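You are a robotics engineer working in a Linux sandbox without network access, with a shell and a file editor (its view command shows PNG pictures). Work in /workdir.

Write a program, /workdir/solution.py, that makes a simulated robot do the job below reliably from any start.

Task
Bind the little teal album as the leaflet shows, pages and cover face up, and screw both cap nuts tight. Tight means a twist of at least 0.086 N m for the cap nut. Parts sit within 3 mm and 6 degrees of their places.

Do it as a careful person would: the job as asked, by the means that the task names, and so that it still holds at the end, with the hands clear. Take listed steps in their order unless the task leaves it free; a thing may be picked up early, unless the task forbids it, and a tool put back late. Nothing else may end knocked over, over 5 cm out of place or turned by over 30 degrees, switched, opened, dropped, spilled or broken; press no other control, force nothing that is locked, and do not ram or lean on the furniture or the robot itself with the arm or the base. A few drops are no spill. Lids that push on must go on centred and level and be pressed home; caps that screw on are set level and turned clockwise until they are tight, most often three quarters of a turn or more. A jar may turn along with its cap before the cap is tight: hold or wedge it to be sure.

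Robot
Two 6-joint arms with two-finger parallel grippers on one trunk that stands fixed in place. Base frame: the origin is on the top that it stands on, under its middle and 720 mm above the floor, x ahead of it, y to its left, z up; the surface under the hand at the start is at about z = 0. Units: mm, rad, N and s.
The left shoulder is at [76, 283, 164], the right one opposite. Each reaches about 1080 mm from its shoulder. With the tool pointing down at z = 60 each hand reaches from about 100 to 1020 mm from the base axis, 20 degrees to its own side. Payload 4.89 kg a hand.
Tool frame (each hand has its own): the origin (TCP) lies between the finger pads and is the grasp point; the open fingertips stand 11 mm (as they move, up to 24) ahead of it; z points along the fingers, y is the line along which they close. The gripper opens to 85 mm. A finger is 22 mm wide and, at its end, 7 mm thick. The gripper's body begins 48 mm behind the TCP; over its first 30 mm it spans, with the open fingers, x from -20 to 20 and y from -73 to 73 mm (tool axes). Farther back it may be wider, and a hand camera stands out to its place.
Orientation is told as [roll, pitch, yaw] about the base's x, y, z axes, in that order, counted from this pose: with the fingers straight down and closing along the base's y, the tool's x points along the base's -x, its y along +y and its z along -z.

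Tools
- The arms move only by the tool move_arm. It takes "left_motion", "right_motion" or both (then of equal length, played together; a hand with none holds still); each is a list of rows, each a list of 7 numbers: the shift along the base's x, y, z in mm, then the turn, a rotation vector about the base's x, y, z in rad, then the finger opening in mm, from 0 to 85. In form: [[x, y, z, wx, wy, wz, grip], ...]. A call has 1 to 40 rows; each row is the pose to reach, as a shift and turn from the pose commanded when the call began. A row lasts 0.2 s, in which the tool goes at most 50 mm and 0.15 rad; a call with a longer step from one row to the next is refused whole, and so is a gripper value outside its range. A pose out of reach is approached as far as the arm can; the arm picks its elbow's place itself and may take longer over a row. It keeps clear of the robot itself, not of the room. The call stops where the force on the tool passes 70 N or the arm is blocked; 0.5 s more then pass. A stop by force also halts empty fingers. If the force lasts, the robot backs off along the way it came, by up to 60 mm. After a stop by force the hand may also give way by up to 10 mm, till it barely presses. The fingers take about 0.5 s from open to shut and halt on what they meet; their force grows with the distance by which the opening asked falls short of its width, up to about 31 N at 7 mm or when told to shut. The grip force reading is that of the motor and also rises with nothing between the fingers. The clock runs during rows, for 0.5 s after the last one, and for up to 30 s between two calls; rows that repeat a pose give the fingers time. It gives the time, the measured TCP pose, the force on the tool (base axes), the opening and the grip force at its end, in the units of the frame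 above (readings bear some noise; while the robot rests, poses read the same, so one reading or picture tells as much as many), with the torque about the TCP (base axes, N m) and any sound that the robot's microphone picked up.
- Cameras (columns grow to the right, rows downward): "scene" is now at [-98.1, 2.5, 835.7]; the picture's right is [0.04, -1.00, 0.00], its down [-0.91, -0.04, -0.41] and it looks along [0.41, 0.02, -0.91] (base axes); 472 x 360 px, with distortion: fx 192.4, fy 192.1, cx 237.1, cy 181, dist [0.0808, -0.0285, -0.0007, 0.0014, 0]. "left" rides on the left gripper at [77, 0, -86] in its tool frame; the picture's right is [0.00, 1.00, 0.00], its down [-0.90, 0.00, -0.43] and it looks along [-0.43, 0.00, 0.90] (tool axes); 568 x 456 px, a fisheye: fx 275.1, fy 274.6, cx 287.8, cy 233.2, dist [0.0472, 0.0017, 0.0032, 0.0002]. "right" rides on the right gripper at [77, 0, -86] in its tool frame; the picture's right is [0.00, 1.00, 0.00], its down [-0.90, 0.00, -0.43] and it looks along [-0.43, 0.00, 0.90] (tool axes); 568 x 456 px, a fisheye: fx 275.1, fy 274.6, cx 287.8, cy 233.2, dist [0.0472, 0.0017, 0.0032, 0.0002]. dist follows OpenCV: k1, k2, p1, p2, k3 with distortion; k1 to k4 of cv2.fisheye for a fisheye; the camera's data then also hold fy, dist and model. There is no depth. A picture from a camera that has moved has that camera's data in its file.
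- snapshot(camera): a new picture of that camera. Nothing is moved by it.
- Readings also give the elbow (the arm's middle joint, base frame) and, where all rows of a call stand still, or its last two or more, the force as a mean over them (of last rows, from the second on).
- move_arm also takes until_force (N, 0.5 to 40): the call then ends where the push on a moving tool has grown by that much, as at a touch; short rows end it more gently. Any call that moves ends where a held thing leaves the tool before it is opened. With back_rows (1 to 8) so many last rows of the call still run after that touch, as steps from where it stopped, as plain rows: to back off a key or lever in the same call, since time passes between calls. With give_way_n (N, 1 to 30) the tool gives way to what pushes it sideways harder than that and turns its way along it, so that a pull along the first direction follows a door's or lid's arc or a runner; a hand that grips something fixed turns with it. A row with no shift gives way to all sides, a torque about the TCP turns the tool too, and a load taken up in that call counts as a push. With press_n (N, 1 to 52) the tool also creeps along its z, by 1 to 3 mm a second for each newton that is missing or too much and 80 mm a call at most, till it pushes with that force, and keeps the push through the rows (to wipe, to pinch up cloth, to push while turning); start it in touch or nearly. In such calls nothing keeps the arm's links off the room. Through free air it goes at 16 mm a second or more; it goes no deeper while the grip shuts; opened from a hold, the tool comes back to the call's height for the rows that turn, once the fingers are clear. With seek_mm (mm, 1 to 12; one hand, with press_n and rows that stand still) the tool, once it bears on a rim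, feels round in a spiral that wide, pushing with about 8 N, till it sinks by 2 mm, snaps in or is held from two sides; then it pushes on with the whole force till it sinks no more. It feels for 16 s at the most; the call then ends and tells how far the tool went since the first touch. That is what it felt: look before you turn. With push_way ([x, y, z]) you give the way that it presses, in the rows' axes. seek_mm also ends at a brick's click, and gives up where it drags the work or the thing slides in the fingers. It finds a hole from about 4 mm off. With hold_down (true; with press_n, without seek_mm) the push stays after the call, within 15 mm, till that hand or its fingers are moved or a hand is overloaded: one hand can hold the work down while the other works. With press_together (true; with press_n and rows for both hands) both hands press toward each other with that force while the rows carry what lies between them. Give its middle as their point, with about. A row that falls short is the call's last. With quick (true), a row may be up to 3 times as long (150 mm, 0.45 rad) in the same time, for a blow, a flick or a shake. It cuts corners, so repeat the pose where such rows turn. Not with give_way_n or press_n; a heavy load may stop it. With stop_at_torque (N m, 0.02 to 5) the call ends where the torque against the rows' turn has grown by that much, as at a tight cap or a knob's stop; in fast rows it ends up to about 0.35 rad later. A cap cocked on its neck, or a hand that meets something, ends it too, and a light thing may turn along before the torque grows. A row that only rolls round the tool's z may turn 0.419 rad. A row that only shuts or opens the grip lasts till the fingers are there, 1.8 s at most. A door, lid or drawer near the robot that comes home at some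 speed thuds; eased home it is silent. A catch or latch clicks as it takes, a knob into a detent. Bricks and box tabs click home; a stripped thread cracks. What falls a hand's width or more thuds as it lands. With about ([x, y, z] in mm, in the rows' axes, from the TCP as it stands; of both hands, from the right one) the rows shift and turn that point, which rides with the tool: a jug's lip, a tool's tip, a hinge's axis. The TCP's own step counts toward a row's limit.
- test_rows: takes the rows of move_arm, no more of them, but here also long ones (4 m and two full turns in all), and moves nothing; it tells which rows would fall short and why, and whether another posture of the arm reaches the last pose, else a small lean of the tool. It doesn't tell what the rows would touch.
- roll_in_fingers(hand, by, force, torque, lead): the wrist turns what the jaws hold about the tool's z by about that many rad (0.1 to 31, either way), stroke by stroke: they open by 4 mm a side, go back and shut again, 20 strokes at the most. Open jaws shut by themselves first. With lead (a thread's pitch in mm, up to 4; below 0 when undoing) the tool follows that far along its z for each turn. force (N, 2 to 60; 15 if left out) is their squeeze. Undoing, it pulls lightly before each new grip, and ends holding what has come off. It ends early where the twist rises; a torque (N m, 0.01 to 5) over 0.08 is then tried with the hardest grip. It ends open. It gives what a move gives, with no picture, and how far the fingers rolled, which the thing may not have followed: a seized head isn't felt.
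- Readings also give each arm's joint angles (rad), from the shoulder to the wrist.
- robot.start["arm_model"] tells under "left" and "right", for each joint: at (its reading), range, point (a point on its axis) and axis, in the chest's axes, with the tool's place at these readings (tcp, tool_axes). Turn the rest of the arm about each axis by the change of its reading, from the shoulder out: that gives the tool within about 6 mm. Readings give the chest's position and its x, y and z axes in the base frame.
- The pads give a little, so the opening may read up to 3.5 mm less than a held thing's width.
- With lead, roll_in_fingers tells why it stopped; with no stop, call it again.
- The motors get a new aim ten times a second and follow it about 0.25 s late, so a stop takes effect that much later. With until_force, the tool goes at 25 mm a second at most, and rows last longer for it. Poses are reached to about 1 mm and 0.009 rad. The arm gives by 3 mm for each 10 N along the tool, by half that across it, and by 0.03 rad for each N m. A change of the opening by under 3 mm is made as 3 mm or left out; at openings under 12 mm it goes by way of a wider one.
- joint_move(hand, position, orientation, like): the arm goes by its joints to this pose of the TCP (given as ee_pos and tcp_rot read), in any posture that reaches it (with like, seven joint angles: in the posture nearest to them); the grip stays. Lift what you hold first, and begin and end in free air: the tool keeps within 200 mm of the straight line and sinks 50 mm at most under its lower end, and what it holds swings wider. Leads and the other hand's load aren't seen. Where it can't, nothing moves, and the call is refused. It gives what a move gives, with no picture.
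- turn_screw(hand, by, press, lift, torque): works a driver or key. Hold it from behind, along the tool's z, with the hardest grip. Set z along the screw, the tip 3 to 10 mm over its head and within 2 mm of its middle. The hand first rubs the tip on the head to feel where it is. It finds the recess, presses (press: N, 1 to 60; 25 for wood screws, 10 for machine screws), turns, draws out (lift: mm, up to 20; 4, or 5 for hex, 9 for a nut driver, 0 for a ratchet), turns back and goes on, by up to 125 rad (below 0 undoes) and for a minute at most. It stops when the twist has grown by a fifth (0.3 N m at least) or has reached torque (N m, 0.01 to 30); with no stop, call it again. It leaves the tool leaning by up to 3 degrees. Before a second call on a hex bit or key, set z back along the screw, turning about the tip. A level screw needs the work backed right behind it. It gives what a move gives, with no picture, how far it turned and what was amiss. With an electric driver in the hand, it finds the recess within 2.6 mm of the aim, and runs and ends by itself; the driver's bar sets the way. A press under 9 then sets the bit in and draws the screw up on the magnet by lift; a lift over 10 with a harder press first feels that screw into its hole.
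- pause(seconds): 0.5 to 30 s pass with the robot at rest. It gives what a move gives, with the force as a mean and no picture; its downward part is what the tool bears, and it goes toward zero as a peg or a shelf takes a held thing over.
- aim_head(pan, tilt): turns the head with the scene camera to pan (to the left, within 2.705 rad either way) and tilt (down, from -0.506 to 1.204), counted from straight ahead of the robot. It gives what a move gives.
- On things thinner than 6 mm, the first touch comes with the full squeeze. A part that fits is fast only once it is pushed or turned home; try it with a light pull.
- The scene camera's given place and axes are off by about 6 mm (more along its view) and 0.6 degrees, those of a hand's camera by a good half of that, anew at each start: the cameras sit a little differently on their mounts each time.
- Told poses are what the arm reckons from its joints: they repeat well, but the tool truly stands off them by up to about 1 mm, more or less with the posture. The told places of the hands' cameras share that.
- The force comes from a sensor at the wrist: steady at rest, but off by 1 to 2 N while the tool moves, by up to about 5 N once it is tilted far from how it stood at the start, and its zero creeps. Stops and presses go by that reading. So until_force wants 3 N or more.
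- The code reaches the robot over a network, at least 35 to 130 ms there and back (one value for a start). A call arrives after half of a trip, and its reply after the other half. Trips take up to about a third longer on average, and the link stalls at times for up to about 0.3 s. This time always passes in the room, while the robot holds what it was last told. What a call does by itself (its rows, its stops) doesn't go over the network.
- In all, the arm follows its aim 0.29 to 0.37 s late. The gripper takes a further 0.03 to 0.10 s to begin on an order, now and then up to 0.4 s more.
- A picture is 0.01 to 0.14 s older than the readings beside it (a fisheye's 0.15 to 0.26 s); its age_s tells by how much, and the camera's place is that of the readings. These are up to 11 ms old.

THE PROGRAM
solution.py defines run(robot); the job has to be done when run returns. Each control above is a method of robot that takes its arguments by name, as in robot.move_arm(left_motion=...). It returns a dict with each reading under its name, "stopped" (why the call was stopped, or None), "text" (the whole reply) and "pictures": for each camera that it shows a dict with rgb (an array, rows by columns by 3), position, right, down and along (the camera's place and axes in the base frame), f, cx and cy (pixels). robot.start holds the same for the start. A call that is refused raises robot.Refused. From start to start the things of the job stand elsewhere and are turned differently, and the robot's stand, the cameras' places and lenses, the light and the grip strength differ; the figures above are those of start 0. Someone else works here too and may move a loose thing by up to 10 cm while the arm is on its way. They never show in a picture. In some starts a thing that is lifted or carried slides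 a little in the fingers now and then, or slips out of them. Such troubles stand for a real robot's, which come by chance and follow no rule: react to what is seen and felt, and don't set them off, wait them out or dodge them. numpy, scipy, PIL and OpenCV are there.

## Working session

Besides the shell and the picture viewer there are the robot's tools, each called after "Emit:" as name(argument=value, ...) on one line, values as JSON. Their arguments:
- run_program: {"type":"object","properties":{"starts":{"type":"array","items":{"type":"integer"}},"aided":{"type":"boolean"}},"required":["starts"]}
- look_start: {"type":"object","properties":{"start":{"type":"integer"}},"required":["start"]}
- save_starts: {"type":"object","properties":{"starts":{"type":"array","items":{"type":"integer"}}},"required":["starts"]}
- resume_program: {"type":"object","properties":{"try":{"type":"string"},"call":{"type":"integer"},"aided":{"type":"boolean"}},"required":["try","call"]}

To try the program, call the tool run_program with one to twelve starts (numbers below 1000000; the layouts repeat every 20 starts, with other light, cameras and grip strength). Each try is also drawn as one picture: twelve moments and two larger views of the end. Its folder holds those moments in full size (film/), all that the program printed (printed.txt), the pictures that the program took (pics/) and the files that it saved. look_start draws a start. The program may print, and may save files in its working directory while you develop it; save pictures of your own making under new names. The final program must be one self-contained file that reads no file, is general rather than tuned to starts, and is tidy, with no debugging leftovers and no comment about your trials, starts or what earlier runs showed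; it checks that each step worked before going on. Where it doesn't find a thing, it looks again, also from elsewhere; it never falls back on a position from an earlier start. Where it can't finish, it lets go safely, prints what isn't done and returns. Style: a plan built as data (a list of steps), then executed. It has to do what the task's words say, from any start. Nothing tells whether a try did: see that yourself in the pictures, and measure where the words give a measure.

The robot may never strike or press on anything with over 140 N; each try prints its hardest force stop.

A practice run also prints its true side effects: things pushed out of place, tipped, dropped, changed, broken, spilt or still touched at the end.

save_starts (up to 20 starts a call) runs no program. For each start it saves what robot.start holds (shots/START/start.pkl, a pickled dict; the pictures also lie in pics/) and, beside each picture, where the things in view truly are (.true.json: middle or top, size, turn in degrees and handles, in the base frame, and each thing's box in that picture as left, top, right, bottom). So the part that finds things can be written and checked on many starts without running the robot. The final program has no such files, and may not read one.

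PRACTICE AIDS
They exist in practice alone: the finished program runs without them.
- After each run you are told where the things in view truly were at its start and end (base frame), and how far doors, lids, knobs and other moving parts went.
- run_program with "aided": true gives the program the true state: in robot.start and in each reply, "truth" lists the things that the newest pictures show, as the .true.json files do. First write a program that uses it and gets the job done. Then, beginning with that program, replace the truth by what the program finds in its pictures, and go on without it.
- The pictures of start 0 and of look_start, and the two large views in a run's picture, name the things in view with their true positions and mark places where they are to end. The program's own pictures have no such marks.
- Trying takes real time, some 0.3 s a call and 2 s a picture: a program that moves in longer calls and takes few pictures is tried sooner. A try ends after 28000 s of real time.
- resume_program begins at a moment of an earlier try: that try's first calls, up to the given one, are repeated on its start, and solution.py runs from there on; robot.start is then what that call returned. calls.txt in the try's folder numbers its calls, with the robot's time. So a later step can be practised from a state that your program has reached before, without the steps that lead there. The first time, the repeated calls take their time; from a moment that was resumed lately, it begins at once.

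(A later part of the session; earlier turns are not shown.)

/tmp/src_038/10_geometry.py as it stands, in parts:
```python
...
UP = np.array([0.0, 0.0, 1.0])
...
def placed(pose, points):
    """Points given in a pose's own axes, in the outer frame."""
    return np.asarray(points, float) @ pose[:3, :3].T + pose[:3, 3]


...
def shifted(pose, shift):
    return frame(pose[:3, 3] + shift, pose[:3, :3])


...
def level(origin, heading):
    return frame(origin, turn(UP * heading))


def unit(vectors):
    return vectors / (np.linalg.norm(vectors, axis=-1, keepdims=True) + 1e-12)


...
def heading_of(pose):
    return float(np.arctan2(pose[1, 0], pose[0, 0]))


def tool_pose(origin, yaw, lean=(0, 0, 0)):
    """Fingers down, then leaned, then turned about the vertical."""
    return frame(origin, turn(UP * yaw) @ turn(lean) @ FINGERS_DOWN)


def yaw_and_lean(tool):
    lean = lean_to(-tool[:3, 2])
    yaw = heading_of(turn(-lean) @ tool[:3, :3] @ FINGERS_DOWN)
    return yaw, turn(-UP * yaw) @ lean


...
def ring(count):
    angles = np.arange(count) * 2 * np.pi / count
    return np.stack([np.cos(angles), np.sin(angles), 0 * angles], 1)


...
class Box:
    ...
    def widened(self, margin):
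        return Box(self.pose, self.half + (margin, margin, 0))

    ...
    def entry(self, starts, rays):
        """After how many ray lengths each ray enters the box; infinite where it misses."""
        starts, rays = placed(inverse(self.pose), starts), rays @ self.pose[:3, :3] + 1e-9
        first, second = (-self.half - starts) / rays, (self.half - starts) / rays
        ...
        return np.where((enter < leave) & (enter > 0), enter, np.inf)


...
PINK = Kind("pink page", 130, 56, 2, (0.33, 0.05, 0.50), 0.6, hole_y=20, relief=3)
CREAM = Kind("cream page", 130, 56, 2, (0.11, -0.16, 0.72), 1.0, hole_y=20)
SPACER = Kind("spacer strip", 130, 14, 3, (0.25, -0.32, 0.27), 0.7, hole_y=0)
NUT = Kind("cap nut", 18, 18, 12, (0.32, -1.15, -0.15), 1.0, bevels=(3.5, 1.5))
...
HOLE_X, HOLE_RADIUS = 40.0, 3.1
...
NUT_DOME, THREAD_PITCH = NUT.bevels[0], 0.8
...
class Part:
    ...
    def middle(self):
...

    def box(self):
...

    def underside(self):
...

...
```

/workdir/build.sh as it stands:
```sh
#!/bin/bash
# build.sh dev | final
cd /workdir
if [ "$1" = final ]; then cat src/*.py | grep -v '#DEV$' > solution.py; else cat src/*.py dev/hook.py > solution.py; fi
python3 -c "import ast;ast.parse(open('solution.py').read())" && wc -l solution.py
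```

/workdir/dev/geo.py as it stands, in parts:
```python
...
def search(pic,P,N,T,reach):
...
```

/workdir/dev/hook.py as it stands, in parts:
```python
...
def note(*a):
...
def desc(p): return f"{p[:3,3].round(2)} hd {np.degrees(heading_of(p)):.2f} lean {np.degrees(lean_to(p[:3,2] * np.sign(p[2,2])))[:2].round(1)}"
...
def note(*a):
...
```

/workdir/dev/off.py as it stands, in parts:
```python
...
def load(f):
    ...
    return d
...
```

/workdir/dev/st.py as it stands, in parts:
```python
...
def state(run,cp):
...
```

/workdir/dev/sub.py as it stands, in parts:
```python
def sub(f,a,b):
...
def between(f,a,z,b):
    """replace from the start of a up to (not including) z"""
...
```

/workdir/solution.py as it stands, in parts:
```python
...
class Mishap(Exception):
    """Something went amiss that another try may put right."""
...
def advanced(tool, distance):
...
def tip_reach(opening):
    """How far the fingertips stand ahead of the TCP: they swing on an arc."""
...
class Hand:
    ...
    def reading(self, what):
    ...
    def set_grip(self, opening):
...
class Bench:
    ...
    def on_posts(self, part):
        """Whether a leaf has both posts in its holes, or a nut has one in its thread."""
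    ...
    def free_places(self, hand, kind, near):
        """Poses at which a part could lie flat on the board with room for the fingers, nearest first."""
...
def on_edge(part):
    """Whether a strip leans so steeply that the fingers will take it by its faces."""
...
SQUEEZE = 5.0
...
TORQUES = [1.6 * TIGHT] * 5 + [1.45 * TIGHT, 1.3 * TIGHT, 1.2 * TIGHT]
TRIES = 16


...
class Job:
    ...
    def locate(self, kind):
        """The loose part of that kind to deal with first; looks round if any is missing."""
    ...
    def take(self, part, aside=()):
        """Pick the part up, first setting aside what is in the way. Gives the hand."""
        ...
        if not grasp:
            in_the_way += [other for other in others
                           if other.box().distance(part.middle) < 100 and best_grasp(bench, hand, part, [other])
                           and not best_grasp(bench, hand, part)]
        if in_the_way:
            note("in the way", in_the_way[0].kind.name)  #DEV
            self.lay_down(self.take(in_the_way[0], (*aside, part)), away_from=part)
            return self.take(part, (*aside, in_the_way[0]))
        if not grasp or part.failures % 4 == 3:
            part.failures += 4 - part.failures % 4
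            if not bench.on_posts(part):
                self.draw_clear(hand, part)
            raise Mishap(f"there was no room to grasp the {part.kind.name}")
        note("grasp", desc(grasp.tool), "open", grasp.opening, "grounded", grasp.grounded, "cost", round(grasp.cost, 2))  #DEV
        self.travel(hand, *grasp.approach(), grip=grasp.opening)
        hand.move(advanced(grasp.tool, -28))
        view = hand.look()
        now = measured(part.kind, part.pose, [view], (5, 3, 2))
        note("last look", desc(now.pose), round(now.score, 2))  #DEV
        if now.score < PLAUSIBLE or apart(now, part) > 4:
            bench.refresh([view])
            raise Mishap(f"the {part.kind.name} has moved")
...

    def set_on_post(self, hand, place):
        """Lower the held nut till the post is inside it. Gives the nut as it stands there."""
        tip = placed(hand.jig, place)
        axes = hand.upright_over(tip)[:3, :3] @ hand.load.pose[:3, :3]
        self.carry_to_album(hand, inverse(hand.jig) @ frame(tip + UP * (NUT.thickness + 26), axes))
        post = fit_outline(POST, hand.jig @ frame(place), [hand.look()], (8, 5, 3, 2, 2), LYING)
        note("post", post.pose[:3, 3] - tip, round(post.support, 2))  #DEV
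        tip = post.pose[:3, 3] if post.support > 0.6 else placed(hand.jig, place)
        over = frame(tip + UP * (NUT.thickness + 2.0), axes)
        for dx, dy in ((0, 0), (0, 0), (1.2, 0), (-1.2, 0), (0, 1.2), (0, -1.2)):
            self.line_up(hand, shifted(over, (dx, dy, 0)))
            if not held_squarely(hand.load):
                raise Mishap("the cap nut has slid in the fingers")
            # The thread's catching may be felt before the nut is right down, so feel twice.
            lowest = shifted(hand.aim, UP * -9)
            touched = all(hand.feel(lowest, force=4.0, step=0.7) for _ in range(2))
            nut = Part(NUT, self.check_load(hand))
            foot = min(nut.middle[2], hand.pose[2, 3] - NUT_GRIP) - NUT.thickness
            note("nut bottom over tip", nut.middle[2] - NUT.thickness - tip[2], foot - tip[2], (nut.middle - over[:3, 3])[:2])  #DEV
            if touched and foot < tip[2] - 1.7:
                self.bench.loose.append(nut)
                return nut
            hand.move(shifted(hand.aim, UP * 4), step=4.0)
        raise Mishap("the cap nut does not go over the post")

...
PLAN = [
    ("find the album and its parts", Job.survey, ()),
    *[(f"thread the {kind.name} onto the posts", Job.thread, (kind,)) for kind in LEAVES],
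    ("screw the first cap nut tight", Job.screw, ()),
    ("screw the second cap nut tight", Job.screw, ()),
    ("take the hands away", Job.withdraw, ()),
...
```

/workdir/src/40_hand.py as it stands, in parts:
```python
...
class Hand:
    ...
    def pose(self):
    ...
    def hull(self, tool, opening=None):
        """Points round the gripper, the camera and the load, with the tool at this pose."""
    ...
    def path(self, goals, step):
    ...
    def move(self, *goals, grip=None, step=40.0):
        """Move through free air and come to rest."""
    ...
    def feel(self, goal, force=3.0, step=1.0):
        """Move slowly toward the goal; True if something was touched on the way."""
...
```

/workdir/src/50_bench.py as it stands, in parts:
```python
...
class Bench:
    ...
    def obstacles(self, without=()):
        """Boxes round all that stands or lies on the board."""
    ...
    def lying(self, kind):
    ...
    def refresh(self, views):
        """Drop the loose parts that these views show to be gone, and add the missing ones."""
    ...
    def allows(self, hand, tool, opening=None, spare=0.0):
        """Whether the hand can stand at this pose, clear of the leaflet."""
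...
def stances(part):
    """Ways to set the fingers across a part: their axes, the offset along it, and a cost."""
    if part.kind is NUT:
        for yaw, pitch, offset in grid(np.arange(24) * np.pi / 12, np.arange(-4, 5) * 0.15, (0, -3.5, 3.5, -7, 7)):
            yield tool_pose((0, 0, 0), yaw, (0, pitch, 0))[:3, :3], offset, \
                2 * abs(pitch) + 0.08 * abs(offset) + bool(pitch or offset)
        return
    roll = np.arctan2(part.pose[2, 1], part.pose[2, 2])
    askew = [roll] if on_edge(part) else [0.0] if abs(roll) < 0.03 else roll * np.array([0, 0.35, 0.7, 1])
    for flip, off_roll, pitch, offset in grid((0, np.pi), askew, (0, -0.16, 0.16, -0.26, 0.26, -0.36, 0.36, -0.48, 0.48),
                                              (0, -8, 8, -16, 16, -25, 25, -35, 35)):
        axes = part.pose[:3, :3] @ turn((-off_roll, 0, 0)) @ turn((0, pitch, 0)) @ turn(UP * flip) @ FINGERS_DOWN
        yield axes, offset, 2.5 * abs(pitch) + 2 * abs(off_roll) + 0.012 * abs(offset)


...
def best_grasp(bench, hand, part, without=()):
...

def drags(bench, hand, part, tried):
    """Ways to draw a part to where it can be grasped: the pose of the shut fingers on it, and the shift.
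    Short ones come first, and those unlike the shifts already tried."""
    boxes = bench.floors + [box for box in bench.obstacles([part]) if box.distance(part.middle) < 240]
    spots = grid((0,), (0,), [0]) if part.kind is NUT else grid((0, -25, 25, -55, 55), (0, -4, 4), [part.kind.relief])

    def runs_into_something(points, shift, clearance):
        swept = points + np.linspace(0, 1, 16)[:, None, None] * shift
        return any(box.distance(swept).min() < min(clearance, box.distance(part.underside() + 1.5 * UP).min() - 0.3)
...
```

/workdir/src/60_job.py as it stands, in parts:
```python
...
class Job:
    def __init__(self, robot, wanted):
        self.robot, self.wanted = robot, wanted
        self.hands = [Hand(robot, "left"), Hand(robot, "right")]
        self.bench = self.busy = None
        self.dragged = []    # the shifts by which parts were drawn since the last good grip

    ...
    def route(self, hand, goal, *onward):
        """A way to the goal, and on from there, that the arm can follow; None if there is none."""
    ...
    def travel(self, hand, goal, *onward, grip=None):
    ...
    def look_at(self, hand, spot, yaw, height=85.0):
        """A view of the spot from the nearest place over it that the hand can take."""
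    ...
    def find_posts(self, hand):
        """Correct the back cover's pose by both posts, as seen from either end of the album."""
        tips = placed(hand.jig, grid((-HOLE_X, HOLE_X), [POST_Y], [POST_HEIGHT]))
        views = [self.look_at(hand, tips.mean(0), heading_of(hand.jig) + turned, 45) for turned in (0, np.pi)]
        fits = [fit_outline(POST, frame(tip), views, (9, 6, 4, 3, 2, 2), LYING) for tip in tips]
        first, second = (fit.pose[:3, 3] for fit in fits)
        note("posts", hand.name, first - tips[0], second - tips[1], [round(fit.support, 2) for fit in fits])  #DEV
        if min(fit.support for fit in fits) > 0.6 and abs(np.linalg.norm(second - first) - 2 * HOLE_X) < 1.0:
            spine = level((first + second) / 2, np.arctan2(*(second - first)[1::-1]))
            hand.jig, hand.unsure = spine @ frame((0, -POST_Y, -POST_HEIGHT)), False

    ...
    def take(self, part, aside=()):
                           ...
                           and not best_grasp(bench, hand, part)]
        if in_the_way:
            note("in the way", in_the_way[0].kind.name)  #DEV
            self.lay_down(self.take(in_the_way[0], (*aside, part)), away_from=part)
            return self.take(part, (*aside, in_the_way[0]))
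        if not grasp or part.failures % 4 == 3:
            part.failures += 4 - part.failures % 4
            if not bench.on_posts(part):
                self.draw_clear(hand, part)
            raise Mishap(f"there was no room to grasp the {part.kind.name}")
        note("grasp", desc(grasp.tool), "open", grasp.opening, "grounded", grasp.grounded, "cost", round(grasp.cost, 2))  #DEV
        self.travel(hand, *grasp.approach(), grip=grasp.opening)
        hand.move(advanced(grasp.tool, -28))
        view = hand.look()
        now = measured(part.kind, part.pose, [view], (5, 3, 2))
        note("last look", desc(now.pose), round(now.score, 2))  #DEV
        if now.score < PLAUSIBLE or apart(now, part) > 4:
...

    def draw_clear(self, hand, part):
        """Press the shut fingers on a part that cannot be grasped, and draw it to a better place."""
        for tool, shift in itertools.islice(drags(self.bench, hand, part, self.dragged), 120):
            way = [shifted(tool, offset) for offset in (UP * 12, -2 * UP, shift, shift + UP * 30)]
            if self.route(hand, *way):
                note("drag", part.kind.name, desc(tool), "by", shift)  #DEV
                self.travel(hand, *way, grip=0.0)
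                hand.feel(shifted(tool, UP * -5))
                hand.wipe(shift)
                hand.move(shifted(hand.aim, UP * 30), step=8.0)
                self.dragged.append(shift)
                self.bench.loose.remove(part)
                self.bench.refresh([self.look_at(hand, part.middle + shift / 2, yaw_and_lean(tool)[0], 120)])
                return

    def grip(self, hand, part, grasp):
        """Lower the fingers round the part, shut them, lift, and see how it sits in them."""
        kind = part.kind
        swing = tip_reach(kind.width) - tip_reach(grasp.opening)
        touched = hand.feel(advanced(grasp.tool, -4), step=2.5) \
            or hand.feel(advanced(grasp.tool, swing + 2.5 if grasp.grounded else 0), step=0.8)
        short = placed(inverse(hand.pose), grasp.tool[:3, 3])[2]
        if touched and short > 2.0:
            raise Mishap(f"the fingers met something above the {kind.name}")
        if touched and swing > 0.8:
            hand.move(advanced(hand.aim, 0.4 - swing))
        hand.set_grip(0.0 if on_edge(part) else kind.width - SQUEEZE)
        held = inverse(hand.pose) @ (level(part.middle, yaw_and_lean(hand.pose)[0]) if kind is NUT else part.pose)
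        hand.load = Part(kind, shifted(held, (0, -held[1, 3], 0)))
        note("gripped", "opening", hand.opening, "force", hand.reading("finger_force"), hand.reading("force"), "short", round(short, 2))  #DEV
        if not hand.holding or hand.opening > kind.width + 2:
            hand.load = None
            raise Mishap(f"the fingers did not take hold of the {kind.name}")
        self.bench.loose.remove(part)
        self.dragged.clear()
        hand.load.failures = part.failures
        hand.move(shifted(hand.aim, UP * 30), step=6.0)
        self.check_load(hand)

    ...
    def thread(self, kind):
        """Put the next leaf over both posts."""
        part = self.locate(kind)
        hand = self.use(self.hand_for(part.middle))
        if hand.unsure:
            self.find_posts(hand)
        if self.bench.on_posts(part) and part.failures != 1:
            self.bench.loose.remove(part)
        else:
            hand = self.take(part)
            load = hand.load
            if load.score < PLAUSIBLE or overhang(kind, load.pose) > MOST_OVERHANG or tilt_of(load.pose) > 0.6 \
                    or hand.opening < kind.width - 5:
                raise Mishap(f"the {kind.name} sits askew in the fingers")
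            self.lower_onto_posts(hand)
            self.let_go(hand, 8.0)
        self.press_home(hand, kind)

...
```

```bash
cd /workdir; cat > /tmp/e2.py <<'EOF'
import sys; sys.path.insert(0,'/workdir/dev')
from sub import *
sub('j','min(fit.support for fit in fits) > 0.6 and abs(np.linalg.norm(second - first) - 2 * HOLE_X) < 1.0','min(fit.support for fit in fits) > 0.45 and abs(np.linalg.norm(second - first) - 2 * HOLE_X) < 3.0')
between('b','def drags(bench, hand, part, tried):',None,'''# ---------------------------------------------------------------- pushing a part clear

def rim_spots(part):
    """Spots on the part's upper rim, each with the level direction into the part and a cost."""
    kind = part.kind
    if kind is NUT:
        return [(placed(part.pose, -way * kind.width / 2 - UP * NUT_DOME), part.pose[:3, :3] @ way, 0) for way in ring(12)]
    ends = [((side * kind.length / 2, y, 0), -side * part.pose[:3, 0], abs(y))
            for side in (-1, 1) for y in ((0,) if kind is SPACER else (0, -17, 17))]
    edges = [((x, side * kind.width / 2, 0), -side * part.pose[:3, 1], abs(x) / 3) for side in (-1, 1) for x in (0, -52, 52)]
    # Pushed up or down its slope, a steep leaf could turn on its face.
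    return [(placed(part.pose, spot), unit(way * (1, 1, 0)), cost) for spot, way, cost in ends + edges
            if kind is SPACER or abs(way[2]) < 0.3]


def pushes(bench, hand, part, tried):
    """Ways to push a part to where it can be grasped: the pose of the shut fingers beside it, and
    their shift. Short pushes come first, and those unlike the ones already tried."""
    kind = part.kind
    boxes = bench.floors + [box.widened(1.5) for box in bench.obstacles([part]) if box.distance(part.middle) < 260]

    def swept(points, shift):
        return points + np.linspace(0, 1, 30)[:, None, None] * shift

    def helps(shift):
        """Whether the part can slide that far and then be grasped."""
        sole = part.underside() + 1.5 * UP
        flat = Part(kind, level((*(part.middle + shift)[:2], bench.board[2, 3] + kind.thickness), heading_of(part.pose)))
        lies_flat = all(box.distance(flat.underside() + UP).min() > 0 for box in boxes)
        return all(box.distance(swept(sole, shift)).min() > min(0, box.distance(sole).min()) - 1 for box in boxes) \\
            and best_grasp(bench, hand, flat if lies_flat else Part(kind, shifted(part.pose, shift)), [part])

    def fingers_for(spot, shift):
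        way = unit(shift)
        for pitch, turned in itertools.product((0, 0.35, -0.35), np.arange(4) * np.pi / 2):
            tool = tool_pose((0, 0, 0), np.arctan2(way[1], way[0]) + turned, (0, pitch, 0))
            points = hand.hull(tool, 0.0)
            tip = points[points[:, 2].argmin(), 2]
            low = points[points[:, 2] < tip + 16]
            tool = shifted(tool, spot + UP * (60 - tip) - low.mean(0) * (1, 1, 0) - way * (np.ptp(low @ way) / 2 + 4))
            room = min(box.entry(swept(hand.hull(tool, 0.0), shift), -UP).min() for box in boxes)
            tool = shifted(tool, -UP * min(room - 0.3, 60 + kind.thickness + 2))
            if room > 61.2 and all(bench.allows(hand, shifted(tool, share * shift), 0.0, 3.0) for share in (0, 0.5, 1)):
                yield tool, shift

    options = [(distance + cost + 70 * sum(unit(old) @ way > 0.7 for old in tried), spot, (distance + 8) * way)
               for spot, way, cost in rim_spots(part) for distance in (20, 45, 75, 105)]
    options.sort(key=lambda option: option[0])
    for wary in (True, False):
        for _, spot, shift in options:
            if next(fingers_for(spot, shift), None) and (not wary or helps(shift - 8 * unit(shift))):
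                yield from fingers_for(spot, shift)
''')
between('j','    def draw_clear(self, hand, part):','    def grip(self','''    def push_clear(self, hand, part):
        """Push a part that cannot be grasped to a better place, with the shut fingers."""
        for tool, shift in itertools.islice(pushes(self.bench, hand, part, self.pushed), 120):
            way = [shifted(tool, offset) for offset in (UP * 35, -UP, shift, shift + UP * 35)]
            if self.route(hand, *way):
                note("push", part.kind.name, desc(tool), "by", shift)  #DEV
                self.travel(hand, *way, grip=0.0)
                hand.feel(shifted(tool, UP * 4), step=4.0) or hand.feel(shifted(tool, -UP))
                hand.feel(shifted(hand.aim, shift), force=5.0, step=4.0)
                hand.move(shifted(hand.aim, -3 * unit(shift)), shifted(hand.aim, UP * 35 - 3 * unit(shift)), step=8.0)
                self.pushed.append(shift)
                self.bench.loose.remove(part)
                self.bench.refresh([self.look_at(hand, part.middle + shift / 2, yaw_and_lean(tool)[0], 120)])
                return

''')
sub('j','self.draw_clear(hand, part)','self.push_clear(hand, part)')
sub('j','self.dragged = []    # the shifts by which parts were drawn since the last good grip','self.pushed = []    # the shifts by which parts were pushed since the last good grip')
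sub('j','self.dragged.clear()','self.pushed.clear()')
sub('b','(0, -8, 8, -16, 16, -25, 25, -35, 35)):','(0, -8, 8, -16, 16, -25, 25, -35, 35, -46, 46, -56, 56)):')
sub('b','2 * abs(off_roll) + 0.012 * abs(offset)','2 * abs(off_roll) + 0.012 * abs(offset) + (abs(offset) > 40)')
sub('j','or hand.opening < kind.width - 5:','or hand.opening < kind.width - 5 or abs(load.middle[0]) > 42:')
EOF
python3 /tmp/e2.py; cd dev; cat > t20.py <<'EOF'
from st import *
def show(run,cp,kind,hi):
    B,H,st=state(run,cp)
    p=min(B.lying(kind),key=lambda p:np.linalg.norm(p.middle-B.jig[:3,3])); print(run,desc(p.pose)); h=H[hi]
    t=time.time(); g=best_grasp(B,h,p); print('  grasp',g and (desc(g.tool),g.cost), round(time.time()-t,1))
    tried=[]
    for k in range(3):
        t=time.time(); o=next(pushes(B,h,p,tried),None); print('  push',o and (desc(o[0]),o[1]), round(time.time()-t,1))
        if o: tried.append(o[1])
show('039_start78',-3,PINK,0)
show('039_start70',-3,PINK,1)
show('038_start60',-3,CREAM,0)
for cp in (-3,-8,-13): show('039_start73',cp,SPACER,0)
EOF
python3 t20.py
```

```text
039_start78 [335.23 -26.85  25.58] hd -105.91 lean [10.68 37.45]
  grasp ('[347.11  17.11  27.7 ] hd 74.09 lean [-164.29   46.83]', np.float64(6.1178399427560635)) 1.2
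  push ('[ 300.59 -100.16   55.9 ] hd -105.91 lean [-0.  0.]', array([ 7.68, 26.93,  0.  ])) 1.3
  push ('[ 300.59 -100.16   55.9 ] hd -105.91 lean [-0.  0.]', array([ 7.68, 26.93,  0.  ])) 1.5
  push ('[ 300.59 -100.16   55.9 ] hd -105.91 lean [-0.  0.]', array([ 7.68, 26.93,  0.  ])) 1.6
039_start70 [357.95 -65.92  10.3 ] hd -89.97 lean [0.02 3.86]
  grasp None 1.2
  push ('[357.91  14.08  30.14] hd 90.03 lean [-0.  0.]', array([  0.01, -28.  ,  -0.  ])) 1.1
  push ('[ 357.99 -145.92   30.14] hd -89.97 lean [-0.  0.]', array([-0.01, 28.  ,  0.  ])) 1.2
  push ('[357.91  14.08  30.14] hd 90.03 lean [-0.  0.]', array([  0.01, -28.  ,  -0.  ])) 1.8
038_start60 [336.46   2.99  24.83] hd -89.98 lean [-0.18 35.87]
  grasp ('[335.88   2.44  27.48] hd 90.02 lean [-171.03   -0.06]', np.float64(3.6659520611184298)) 1.4
  push ('[336.44  82.99  44.25] hd 90.02 lean [-0.  0.]', array([  0.01, -28.  ,   0.  ])) 0.5
  push ('[336.49 -77.01  44.7 ] hd -89.98 lean [-0.  0.]', array([-0.01, 28.  , -0.  ])) 0.5
  push ('[336.44  82.99  44.25] hd 90.02 lean [-0.  0.]', array([  0.01, -28.  ,   0.  ])) 0.5
039_start73 [346.56 -31.2   10.1 ] hd -87.14 lean [-0.22  1.19]
  grasp ('[344.04  28.67  32.35] hd 93.05 lean [170.1  -13.09]', np.float64(2.167381431873623)) 0.3
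  push ('[ 350.55 -111.1    29.84] hd -87.14 lean [-0.  0.]', array([-1.4 , 27.97, -0.  ])) 0.5
  push ('[321.99  19.64  29.84] hd -177.14 lean [-0.  0.]', array([27.97,  1.4 , -0.  ])) 0.7
  push ('[349.19  49.03  32.18] hd -177.14 lean [   7.98 -159.75]', array([  2.64, -52.93,   0.  ])) 1.0
039_start73 [346.39 -31.2   10.45] hd 93.35 lean [-0.4  -0.35]
  grasp ('[342.76  28.67  32.17] hd 93.29 lean [169.69  15.66]', np.float64(2.169244531878905)) 0.3
  push ('[ 351.06 -111.06   29.84] hd -86.65 lean [-0.  0.]', array([-1.63, 27.95, -0.  ])) 0.2
  push ('[326.28  19.71  32.18] hd -176.65 lean [   9.35 -159.67]', array([27.95,  1.64,  0.  ])) 0.9
  push ('[348.34  49.05  32.18] hd -176.65 lean [   9.34 -159.67]', array([  3.09, -52.91,   0.  ])) 0.9
039_start73 [339.79 -32.58  11.63] hd -88.70 lean [ 0.11 14.78]
  grasp ('[338.06  26.71  32.15] hd 91.30 lean [171.25   3.9 ]', np.float64(2.677962490146394)) 1.2
  push ('[337.97  47.4   33.14] hd 91.30 lean [-0.  0.]', array([  0.64, -27.99,  -0.  ])) 1.4
  push ('[ 341.61 -112.55   33.14] hd -88.70 lean [-0.  0.]', array([-0.64, 27.99,  0.  ])) 0.8
  push ('[316.85  18.87  33.14] hd -178.58 lean [-0.  0.]', array([27.99,  0.7 , -0.  ])) 0.4
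```

```bash
cd /workdir; python3 - <<'EOF'
import re,glob,collections
rows=[]
for f in sorted(glob.glob('runs/03[3-9]_*/log.txt')):
    L=open(f).read().split('\n'); kind=None
    for i,l in enumerate(L):
        m=re.search(r'inspect (\w+ \w+) .* lean \[(.*?)\]',l)
        if m: kind=m[1]; lean=m[2]
        m=re.search(r'\] grasp .* cost ([\d.]+)',l)
        if m:
            out='ok'
            for k in L[i+1:i+14]:
                if 'MISHAP' in k: out=k.split('MISHAP ')[1][:45]; break
                if 'board watch' in k or 'DROP' in k: break
            if 'left the tool' in k or 'was stopped' in out: out='ok'
            rows.append((float(m[1]),kind,out,f.split('/')[1],lean))
for lo,hi in ((0,1),(1,1.5),(1.5,2),(2,2.5),(2.5,3),(3,9)):
    r=[x for x in rows if lo<=x[0]<hi and x[1]!='cap nut']
    print(lo,hi,len(r),collections.Counter(re.sub(r'(yellow|pink|cream) page|front cover','leaf',x[2]) for x in r).most_common())
for x in rows:
    if x[0]>=2.7 and x[1]!='cap nut': print(x)
EOF
```

```text
0 1 224 [('ok', 218), ('the spacer strip has moved', 3), ('the leaf has moved', 3)]
1 1.5 37 [('ok', 36), ('the leaf sits askew in the fingers', 1)]
1.5 2 24 [('ok', 22), ('the fingers did not take hold of the yellow p', 2)]
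2 2.5 3 [('ok', 2), ('the fingers did not take hold of the spacer s', 1)]
2.5 3 6 [('ok', 2), ('the leaf sits askew in the fingers', 2), ('the fingers did not take hold of the spacer s', 1), ('the spacer strip sits askew in the fingers', 1)]
3 9 12 [('the leaf sits askew in the fingers', 5), ('ok', 3), ('the spacer strip sits askew in the fingers', 2), ('the fingers did not take hold of the spacer s', 1), ('the leaf has moved', 1)]
(3.04, 'spacer strip', 'the spacer strip sits askew in the fingers', '036_start53', '18.3 42. ')
(2.72, 'cream page', 'ok', '036_start7', '12.8 -1.7')
(2.94, 'cream page', 'ok', '037_start47', '13.1 -1.6')
(3.14, 'yellow page', 'ok', '037_start55', '11.7 -9.8')
(3.7, 'cream page', 'the cream page sits askew in the fingers', '038_start60', '-11.8   1.6')
(2.85, 'cream page', 'the cream page sits askew in the fingers', '038_start61', ' 11.6 -11.8')
(2.97, 'yellow page', 'the yellow page sits askew in the fingers', '038_start71', '15.  -3.4')
(3.46, 'pink page', 'the pink page sits askew in the fingers', '038_start71', '-11.4  -3.9')
(3.37, 'pink page', 'the pink page sits askew in the fingers', '039_start72', '-10.3 -12.5')
(3.01, 'spacer strip', 'the fingers did not take hold of the spacer s', '039_start73', ' 0.1 14.3')
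(2.7, 'spacer strip', 'the fingers did not take hold of the spacer s', '039_start73', '0.1 7.2')
(3.26, 'yellow page', 'ok', '039_start75', '11.4 -9.8')
(3.63, 'cream page', 'the cream page sits askew in the fingers', '039_start75', '-9.6 16.1')
(3.06, 'yellow page', 'the yellow page sits askew in the fingers', '039_start76', ' -3.4 -26.5')
(3.07, 'cream page', 'ok', '039_start77', ' 4.9 10.9')
(5.62, 'pink page', 'the pink page has moved', '039_start78', '10.8 37.6')
(3.5, 'spacer strip', 'the spacer strip sits askew in the fingers', '039_start79', '24.8 49.8')
```

```bash
cd /workdir; cat > /tmp/e3.py <<'EOF'
import sys; sys.path.insert(0,'/workdir/dev')
from sub import *
sub('b','''        return all(box.distance(swept(sole, shift)).min() > min(0, box.distance(sole).min()) - 1 for box in boxes) \\
            and best_grasp(bench, hand, flat if lies_flat else Part(kind, shifted(part.pose, shift)), [part])
''','''        grasp = all(box.distance(swept(sole, shift)).min() > min(0, box.distance(sole).min()) - 1 for box in boxes) \\
            and best_grasp(bench, hand, flat if lies_flat else Part(kind, shifted(part.pose, shift)), [part])
        return grasp and grasp.cost < 1.7
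''')
sub('b','and then be grasped."""','and then be grasped well."""')
between('j','        if not grasp or part.failures % 4 == 3:','        note("grasp"','''        awkward = not grasp or part.failures % 4 == 3 or (grasp.cost > 3.3 and not on_edge(part) and len(self.pushed) < 2)
        if awkward and not bench.on_posts(part) and self.push_clear(hand, part):
            raise Mishap(f"the {part.kind.name} had to be pushed clear first")
        if not grasp:
            raise Mishap(f"there is no room to grasp the {part.kind.name}")
''')
sub('j','''to a better place, with the shut fingers."""''','''to a better place; False if there is no way to."""''')
sub('j','''yaw_and_lean(tool)[0], 120)])
                return
''','''yaw_and_lean(tool)[0], 120)])
                return True
        return False
''')
sub('b','''# ---------------------------------------------------------------- pushing a part clear
''','''def swing(spot, yaw, first, last):
    """Poses that pitch the tool about its fingertips, with a nut's room under them at this spot."""
    return [advanced(tool_pose(spot + UP * 15, yaw, (0, pitch, 0)), -tip_reach(NUT.width))
            for pitch in np.linspace(first, last, int(abs(last - first) / 0.12) + 2)]


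# ---------------------------------------------------------------- pushing a part clear
''')
sub('j','''    def set_on_post(self, hand, place):''','''    def quarter_turn(self, hand, spot, yaw, release):
        """Tip the nut between the open fingers forward, about the line along which they close."""
        pitch = yaw_and_lean(hand.aim)[1][1]
        for last, opening in ((TAKING_PITCH, NUT.width - SQUEEZE), (release, NUT.width + 8)):
            hand.move(*swing(spot, yaw, pitch, last))
            hand.feel(shifted(hand.aim, UP * -11))
            hand.set_grip(opening)
            note("quarter", hand.opening, hand.reading("finger_force"))  #DEV
            pitch = last

    def set_on_post(self, hand, place):''')
sub('j','TRIES = 16','TRIES = 16\nTAKING_PITCH = -0.62')
EOF
python3 /tmp/e3.py
cat > dev/flip.py <<'EOF'

def _flip(self):
    b = self.bench
    nut = self.locate(NUT); hand = self.take(nut)
    rng = _T.setdefault('rng', np.random.default_rng(int(abs(self.robot.start['left_ee_pos'][0]) * 10 + self.robot.start['pictures']['left']['f'] * 1000)))
    obstacles = b.obstacles()
    for place in b.free_places(hand, NUT, hand.aim):
        spot = place[:3, 3] - UP * 12; yaw = heading_of(place) + rng.uniform(-0.8, 0.8)
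        poses = swing(spot, yaw, -0.62, 1.25)
        if all(b.allows(hand, p, 26.0, 4.0) and all(box.distance(hand.hull(shifted(p, -8 * UP), 26.0)).min() > 4 for box in obstacles) for p in poses) \
                and self.route(hand, swing(spot, yaw, 0, 0)[0], *swing(spot, yaw, 0, 1.25), *poses[::-1]):
            break
    else: raise Mishap('no place')
    up = swing(spot, yaw, 0, 0)[0]
    note('PLACE', spot, np.degrees(yaw))
    self.travel(hand, up); hand.load = None
    def looks(tag, turns):
        hand.move(shifted(hand.aim, UP * 30), step=8.0)
        for t in turns: self.look_at(hand, spot + 12 * UP, yaw + t)
        self.look_at(hand, spot + (*rng.uniform(-70, 70, 2), 12), yaw + rng.uniform(-2, 2), 170)
        note('LOOKED', tag, spot, yaw)
        self.travel(hand, shifted(up, UP * 15), grip=26.0); hand.move(up, step=5.0)
    hand.move(*swing(spot, yaw, 0, 1.25)); hand.feel(shifted(hand.aim, UP * -11)); hand.set_grip(26.0)
    hand.move(*swing(spot, yaw, 1.25, 0))
    looks('side', (0, 0.8, np.pi / 2, np.pi, -np.pi / 2))
    self.quarter_turn(hand, spot, yaw, 0.95); hand.move(*swing(spot, yaw, 0.95, 0))
    looks('upturned', (0, np.pi / 2))
    self.quarter_turn(hand, spot, yaw, 0.95); self.quarter_turn(hand, spot, yaw, 0.72); hand.move(*swing(spot, yaw, 0.72, 0))
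    looks('upright', (0, np.pi / 2))
    hand.move(shifted(hand.aim, UP * 30), step=8.0)
    b.bound.append(Part(NUT, place)); b.wanted[NUT] -= 1
PLAN[1:-1] = [('flip', _flip, ()), ('flip', _flip, ())]
TRIES = 2
EOF
./build.sh dev; cat dev/flip.py >> solution.py
```

```text
1823 solution.py
```

Emit:
run_program(starts=[60,61,62,63,64,65], aided=true)

```text
start 60: the program ran to its end; ended at 388 s after 238 calls; force stops 0; side effects: none; picture: runs/040_start60/film.png
truly, at the start (base frame, mm): yellow album page middle [367.0, -147.0, 18.0], turned -105.0 degrees; spacer strip middle [183.0, 208.0, 8.0], turned -17.0 degrees; pink album page middle [277.0, 348.0, 15.0], turned -122.0 degrees; spacer strip middle [264.0, -298.0, 21.0], turned 171.0 degrees; cream album page middle [339.0, 183.0, 15.0], turned 139.0 degrees; front cover middle [240.0, -345.0, 18.0], turned -88.0 degrees; cap nut middle [398.0, -250.0, 12.0], turned 81.0 degrees; cap nut middle [252.0, -133.0, 12.0], turned -104.0 degrees; album leaflet middle [520.0, -15.0, 133.0], turned -90.0 degrees; iron heat dial middle [770.0, 95.0, 238.0], turned to 0.0 degrees (shut 0.0, open 270.0); quilt square middle [768.0, -332.0, 160.0], its own corners [[923.0, -160.0, 160.0], [619.0, -178.0, 163.0], [624.0, -484.0, 161.0], [927.0, -468.0, 167.0]], 100% lying open; iron middle [770.0, 110.0, 235.0], turned -90.0 degrees; ironing board middle [770.0, -300.0, -281.0], turned -90.0 degrees; album project board middle [290.0, -15.0, 8.0], turned -90.0 degrees; back cover middle [250.0, -15.0, 20.0], turned -90.0 degrees
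truly, at the end (base frame, mm): yellow album page middle [367.0, -148.0, 18.0], turned -105.0 degrees; spacer strip middle [183.0, 208.0, 8.0], turned -17.0 degrees; pink album page middle [277.0, 348.0, 15.0], turned -122.0 degrees; spacer strip middle [264.0, -298.0, 21.0], turned 171.0 degrees; cream album page middle [339.0, 182.0, 15.0], turned 139.0 degrees; front cover middle [240.0, -345.0, 18.0], turned -88.0 degrees; cap nut middle [384.0, -295.0, 12.0], turned 30.0 degrees; cap nut middle [246.0, -118.0, 12.0], turned 54.0 degrees; quilt square middle [768.0, -332.0, 160.0], its own corners [[923.0, -160.0, 160.0], [619.0, -178.0, 163.0], [624.0, -484.0, 161.0], [927.0, -468.0, 167.0]], 100% lying open
truly, parts that move: iron heat dial turns from 0 (shut) to 270 (open) degrees: 0 at the start, 0 to 0 on the way, 0 at the end
The album is bound.

start 61: the program ran to its end; ended at 435 s after 261 calls; force stops 0; side effects: none; picture: runs/040_start61/film.png
truly, at the start (base frame, mm): yellow album page middle [369.0, -243.0, 15.0], turned 133.0 degrees; spacer strip middle [319.0, 64.0, 8.0], turned -39.0 degrees; pink album page middle [424.0, 289.0, 14.0], turned 167.0 degrees; spacer strip middle [216.0, -206.0, 7.0], turned -61.0 degrees; cream album page middle [359.0, 152.0, 15.0], turned 136.0 degrees; front cover middle [290.0, -395.0, 18.0], turned -88.0 degrees; cap nut middle [346.0, -441.0, 12.0], turned 152.0 degrees; album leaflet middle [570.0, -65.0, 133.0], turned -90.0 degrees; quilt square middle [818.0, -382.0, 160.0], its own corners [[973.0, -210.0, 160.0], [669.0, -228.0, 163.0], [674.0, -534.0, 161.0], [977.0, -518.0, 167.0]], 100% lying open; ironing board middle [820.0, -350.0, -281.0], turned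 -90.0 degrees; iron heat dial middle [820.0, 45.0, 238.0], turned to 0.0 degrees (shut 0.0, open 270.0); iron middle [820.0, 60.0, 235.0], turned -90.0 degrees; album project board middle [340.0, -65.0, 8.0], turned -90.0 degrees; back cover middle [300.0, -65.0, 20.0], turned -90.0 degrees
truly, at the end (base frame, mm): yellow album page middle [369.0, -243.0, 15.0], turned 133.0 degrees; spacer strip middle [319.0, 64.0, 8.0], turned -39.0 degrees; pink album page middle [424.0, 289.0, 14.0], turned 167.0 degrees; spacer strip middle [216.0, -207.0, 7.0], turned -58.0 degrees; cream album page middle [359.0, 151.0, 15.0], turned 136.0 degrees; front cover middle [290.0, -395.0, 18.0], turned -88.0 degrees; cap nut middle [385.0, -142.0, 15.0], turned 0.0 degrees; cap nut middle [434.0, -384.0, 12.0], turned -51.0 degrees; album leaflet middle [570.0, -65.0, 133.0], turned -90.0 degrees
truly, parts that move: iron heat dial turns from 0 (shut) to 270 (open) degrees: 0 at the start, 0 to 0 on the way, 0 at the end
The album is bound.

start 62: the program ran to its end; ended at 239 s after 138 calls; force stops 0; side effects: none; picture: runs/040_start62/film.png
truly, at the start (base frame, mm): yellow album page middle [407.0, -160.0, 16.0], turned -93.0 degrees; spacer strip middle [311.0, 63.0, 16.0], turned -167.0 degrees; pink album page middle [362.0, 199.0, 15.0], turned -162.0 degrees; spacer strip middle [246.0, -288.0, 8.0], turned 155.0 degrees; cream album page middle [402.0, 4.0, 13.0], turned -108.0 degrees; front cover middle [290.0, -395.0, 18.0], turned -88.0 degrees; cap nut middle [241.0, -101.0, 12.0], turned 18.0 degrees; cap nut middle [236.0, 8.0, 12.0], turned -162.0 degrees; album leaflet middle [570.0, -65.0, 133.0], turned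 -90.0 degrees; iron heat dial middle [820.0, 45.0, 238.0], turned to 0.0 degrees (shut 0.0, open 270.0); iron middle [820.0, 60.0, 235.0], turned -90.0 degrees; quilt square middle [818.0, -382.0, 160.0], its own corners [[973.0, -210.0, 160.0], [669.0, -227.0, 163.0], [674.0, -534.0, 161.0], [977.0, -518.0, 167.0]], 100% lying open; ironing board middle [820.0, -350.0, -281.0], turned -90.0 degrees; album project board middle [340.0, -65.0, 8.0], turned -90.0 degrees; back cover middle [300.0, -65.0, 20.0], turned -90.0 degrees
truly, at the end (base frame, mm): yellow album page middle [407.0, -160.0, 16.0], turned -92.0 degrees; spacer strip middle [311.0, 64.0, 16.0], turned -164.0 degrees; pink album page middle [362.0, 198.0, 15.0], turned -162.0 degrees; spacer strip middle [246.0, -288.0, 8.0], turned 155.0 degrees; cream album page middle [402.0, 4.0, 13.0], turned -108.0 degrees; front cover middle [290.0, -395.0, 18.0], turned -88.0 degrees; cap nut middle [241.0, -101.0, 12.0], turned 18.0 degrees; cap nut middle [249.0, 120.0, 15.0], turned 127.0 degrees; album leaflet middle [570.0, -65.0, 133.0], turned -90.0 degrees
truly, parts that move: iron heat dial turns from 0 (shut) to 270 (open) degrees: 0 at the start, 0 to 0 on the way, 0 at the end
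Stopped: the cap nut is no longer where it was. Not done: flip; flip

start 63: the program ran to its end; ended at 421 s after 246 calls; force stops 0; side effects: none; picture: runs/040_start63/film.png
truly, at the start (base frame, mm): yellow album page middle [351.0, -259.0, 9.0], turned 59.0 degrees; spacer strip middle [300.0, 29.0, 8.0], turned -174.0 degrees; pink album page middle [364.0, 369.0, 11.0], turned 160.0 degrees; spacer strip middle [415.0, -354.0, 15.0], turned -175.0 degrees; cream album page middle [349.0, 100.0, 13.0], turned 145.0 degrees; front cover middle [290.0, -395.0, 18.0], turned -88.0 degrees; cap nut middle [455.0, -451.0, 12.0], turned 162.0 degrees; quilt square middle [818.0, -382.0, 160.0], its own corners [[973.0, -210.0, 160.0], [669.0, -228.0, 163.0], [674.0, -534.0, 161.0], [977.0, -518.0, 167.0]], 100% lying open; ironing board middle [820.0, -350.0, -281.0], turned -90.0 degrees; album leaflet middle [570.0, -65.0, 133.0], turned -90.0 degrees; iron heat dial middle [820.0, 45.0, 238.0], turned to 0.0 degrees (shut 0.0, open 270.0); iron middle [820.0, 60.0, 235.0], turned -90.0 degrees
truly, at the end (base frame, mm): yellow album page middle [350.0, -264.0, 9.0], turned 59.0 degrees; spacer strip middle [300.0, 24.0, 8.0], turned -174.0 degrees; pink album page middle [363.0, 368.0, 11.0], turned 159.0 degrees; spacer strip middle [414.0, -360.0, 15.0], turned -175.0 degrees; cream album page middle [349.0, 95.0, 13.0], turned 145.0 degrees; front cover middle [289.0, -400.0, 18.0], turned -88.0 degrees; cap nut middle [373.0, -65.0, 12.0], turned -174.0 degrees; cap nut middle [428.0, -475.0, 12.0], turned 74.0 degrees; album leaflet middle [570.0, -65.0, 133.0], turned -90.0 degrees
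truly, parts that move: iron heat dial turns from 0 (shut) to 270 (open) degrees: 0 at the start, 0 to 0 on the way, 0 at the end
The album is bound.

start 64: the program ran to its end; ended at 426 s after 234 calls; force stops 0; side effects: none; picture: runs/040_start64/film.png
truly, at the start (base frame, mm): yellow album page middle [340.0, -224.0, 14.0], turned 118.0 degrees; spacer strip middle [214.0, -25.0, 6.0], turned 73.0 degrees; pink album page middle [356.0, 285.0, 15.0], turned 41.0 degrees; spacer strip middle [285.0, -262.0, 8.0], turned 107.0 degrees; cream album page middle [350.0, 115.0, 13.0], turned 71.0 degrees; front cover middle [290.0, -395.0, 18.0], turned -88.0 degrees; cap nut middle [248.0, -237.0, 12.0], turned -42.0 degrees; cap nut middle [222.0, -163.0, 12.0], turned 87.0 degrees; quilt square middle [818.0, -382.0, 160.0], its own corners [[973.0, -210.0, 160.0], [669.0, -228.0, 163.0], [674.0, -534.0, 161.0], [977.0, -518.0, 167.0]], 100% lying open; iron heat dial middle [820.0, 45.0, 238.0], turned to 0.0 degrees (shut 0.0, open 270.0); iron middle [820.0, 60.0, 235.0], turned -90.0 degrees; ironing board middle [820.0, -350.0, -281.0], turned -90.0 degrees; album leaflet middle [570.0, -65.0, 133.0], turned -90.0 degrees
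truly, at the end (base frame, mm): yellow album page middle [340.0, -224.0, 14.0], turned 118.0 degrees; spacer strip middle [214.0, -25.0, 6.0], turned 73.0 degrees; pink album page middle [356.0, 285.0, 15.0], turned 41.0 degrees; spacer strip middle [285.0, -262.0, 8.0], turned 107.0 degrees; cream album page middle [350.0, 115.0, 13.0], turned 71.0 degrees; front cover middle [290.0, -395.0, 18.0], turned -88.0 degrees; cap nut middle [430.0, -365.0, 12.0], turned 145.0 degrees; cap nut middle [374.0, -106.0, 12.0], turned -157.0 degrees; album leaflet middle [570.0, -65.0, 133.0], turned -90.0 degrees
truly, parts that move: iron heat dial turns from 0 (shut) to 270 (open) degrees: 0 at the start, 0 to 0 on the way, 0 at the end
The album is bound.

start 65: the program ran to its end; ended at 399 s after 233 calls; force stops 0; side effects: none; picture: runs/040_start65/film.png
truly, at the start (base frame, mm): yellow album page middle [409.0, -210.0, 16.0], turned -80.0 degrees; spacer strip middle [224.0, 64.0, 8.0], turned -27.0 degrees; pink album page middle [339.0, 293.0, 15.0], turned 71.0 degrees; spacer strip middle [309.0, -310.0, 17.0], turned 65.0 degrees; cream album page middle [350.0, 133.0, 14.0], turned 58.0 degrees; front cover middle [290.0, -395.0, 18.0], turned -88.0 degrees; cap nut middle [318.0, -251.0, 12.0], turned 58.0 degrees; cap nut middle [428.0, -379.0, 12.0], turned -35.0 degrees; iron heat dial middle [820.0, 45.0, 238.0], turned to 0.0 degrees (shut 0.0, open 270.0); iron middle [820.0, 60.0, 235.0], turned -90.0 degrees; album leaflet middle [570.0, -65.0, 133.0], turned -90.0 degrees; quilt square middle [818.0, -382.0, 160.0], its own corners [[973.0, -210.0, 160.0], [669.0, -228.0, 163.0], [674.0, -534.0, 161.0],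 [977.0, -518.0, 167.0]], 100% lying open; album project board middle [340.0, -65.0, 8.0], turned -90.0 degrees; ironing board middle [820.0, -350.0, -281.0], turned -90.0 degrees; back cover middle [300.0, -65.0, 20.0], turned -90.0 degrees
truly, at the end (base frame, mm): yellow album page middle [409.0, -211.0, 16.0], turned -80.0 degrees; spacer strip middle [224.0, 64.0, 8.0], turned -27.0 degrees; pink album page middle [339.0, 293.0, 15.0], turned 71.0 degrees; spacer strip middle [315.0, -310.0, 18.0], turned 71.0 degrees; cream album page middle [350.0, 133.0, 14.0], turned 58.0 degrees; front cover middle [290.0, -395.0, 18.0], turned -88.0 degrees; cap nut middle [278.0, -221.0, 12.0], turned -144.0 degrees; cap nut middle [427.0, -386.0, 12.0], turned 73.0 degrees; album leaflet middle [570.0, -65.0, 133.0], turned -90.0 degrees
truly, parts that move: iron heat dial turns from 0 (shut) to 270 (open) degrees: 0 at the start, 0 to 0 on the way, 0 at the end
The album is bound.
```

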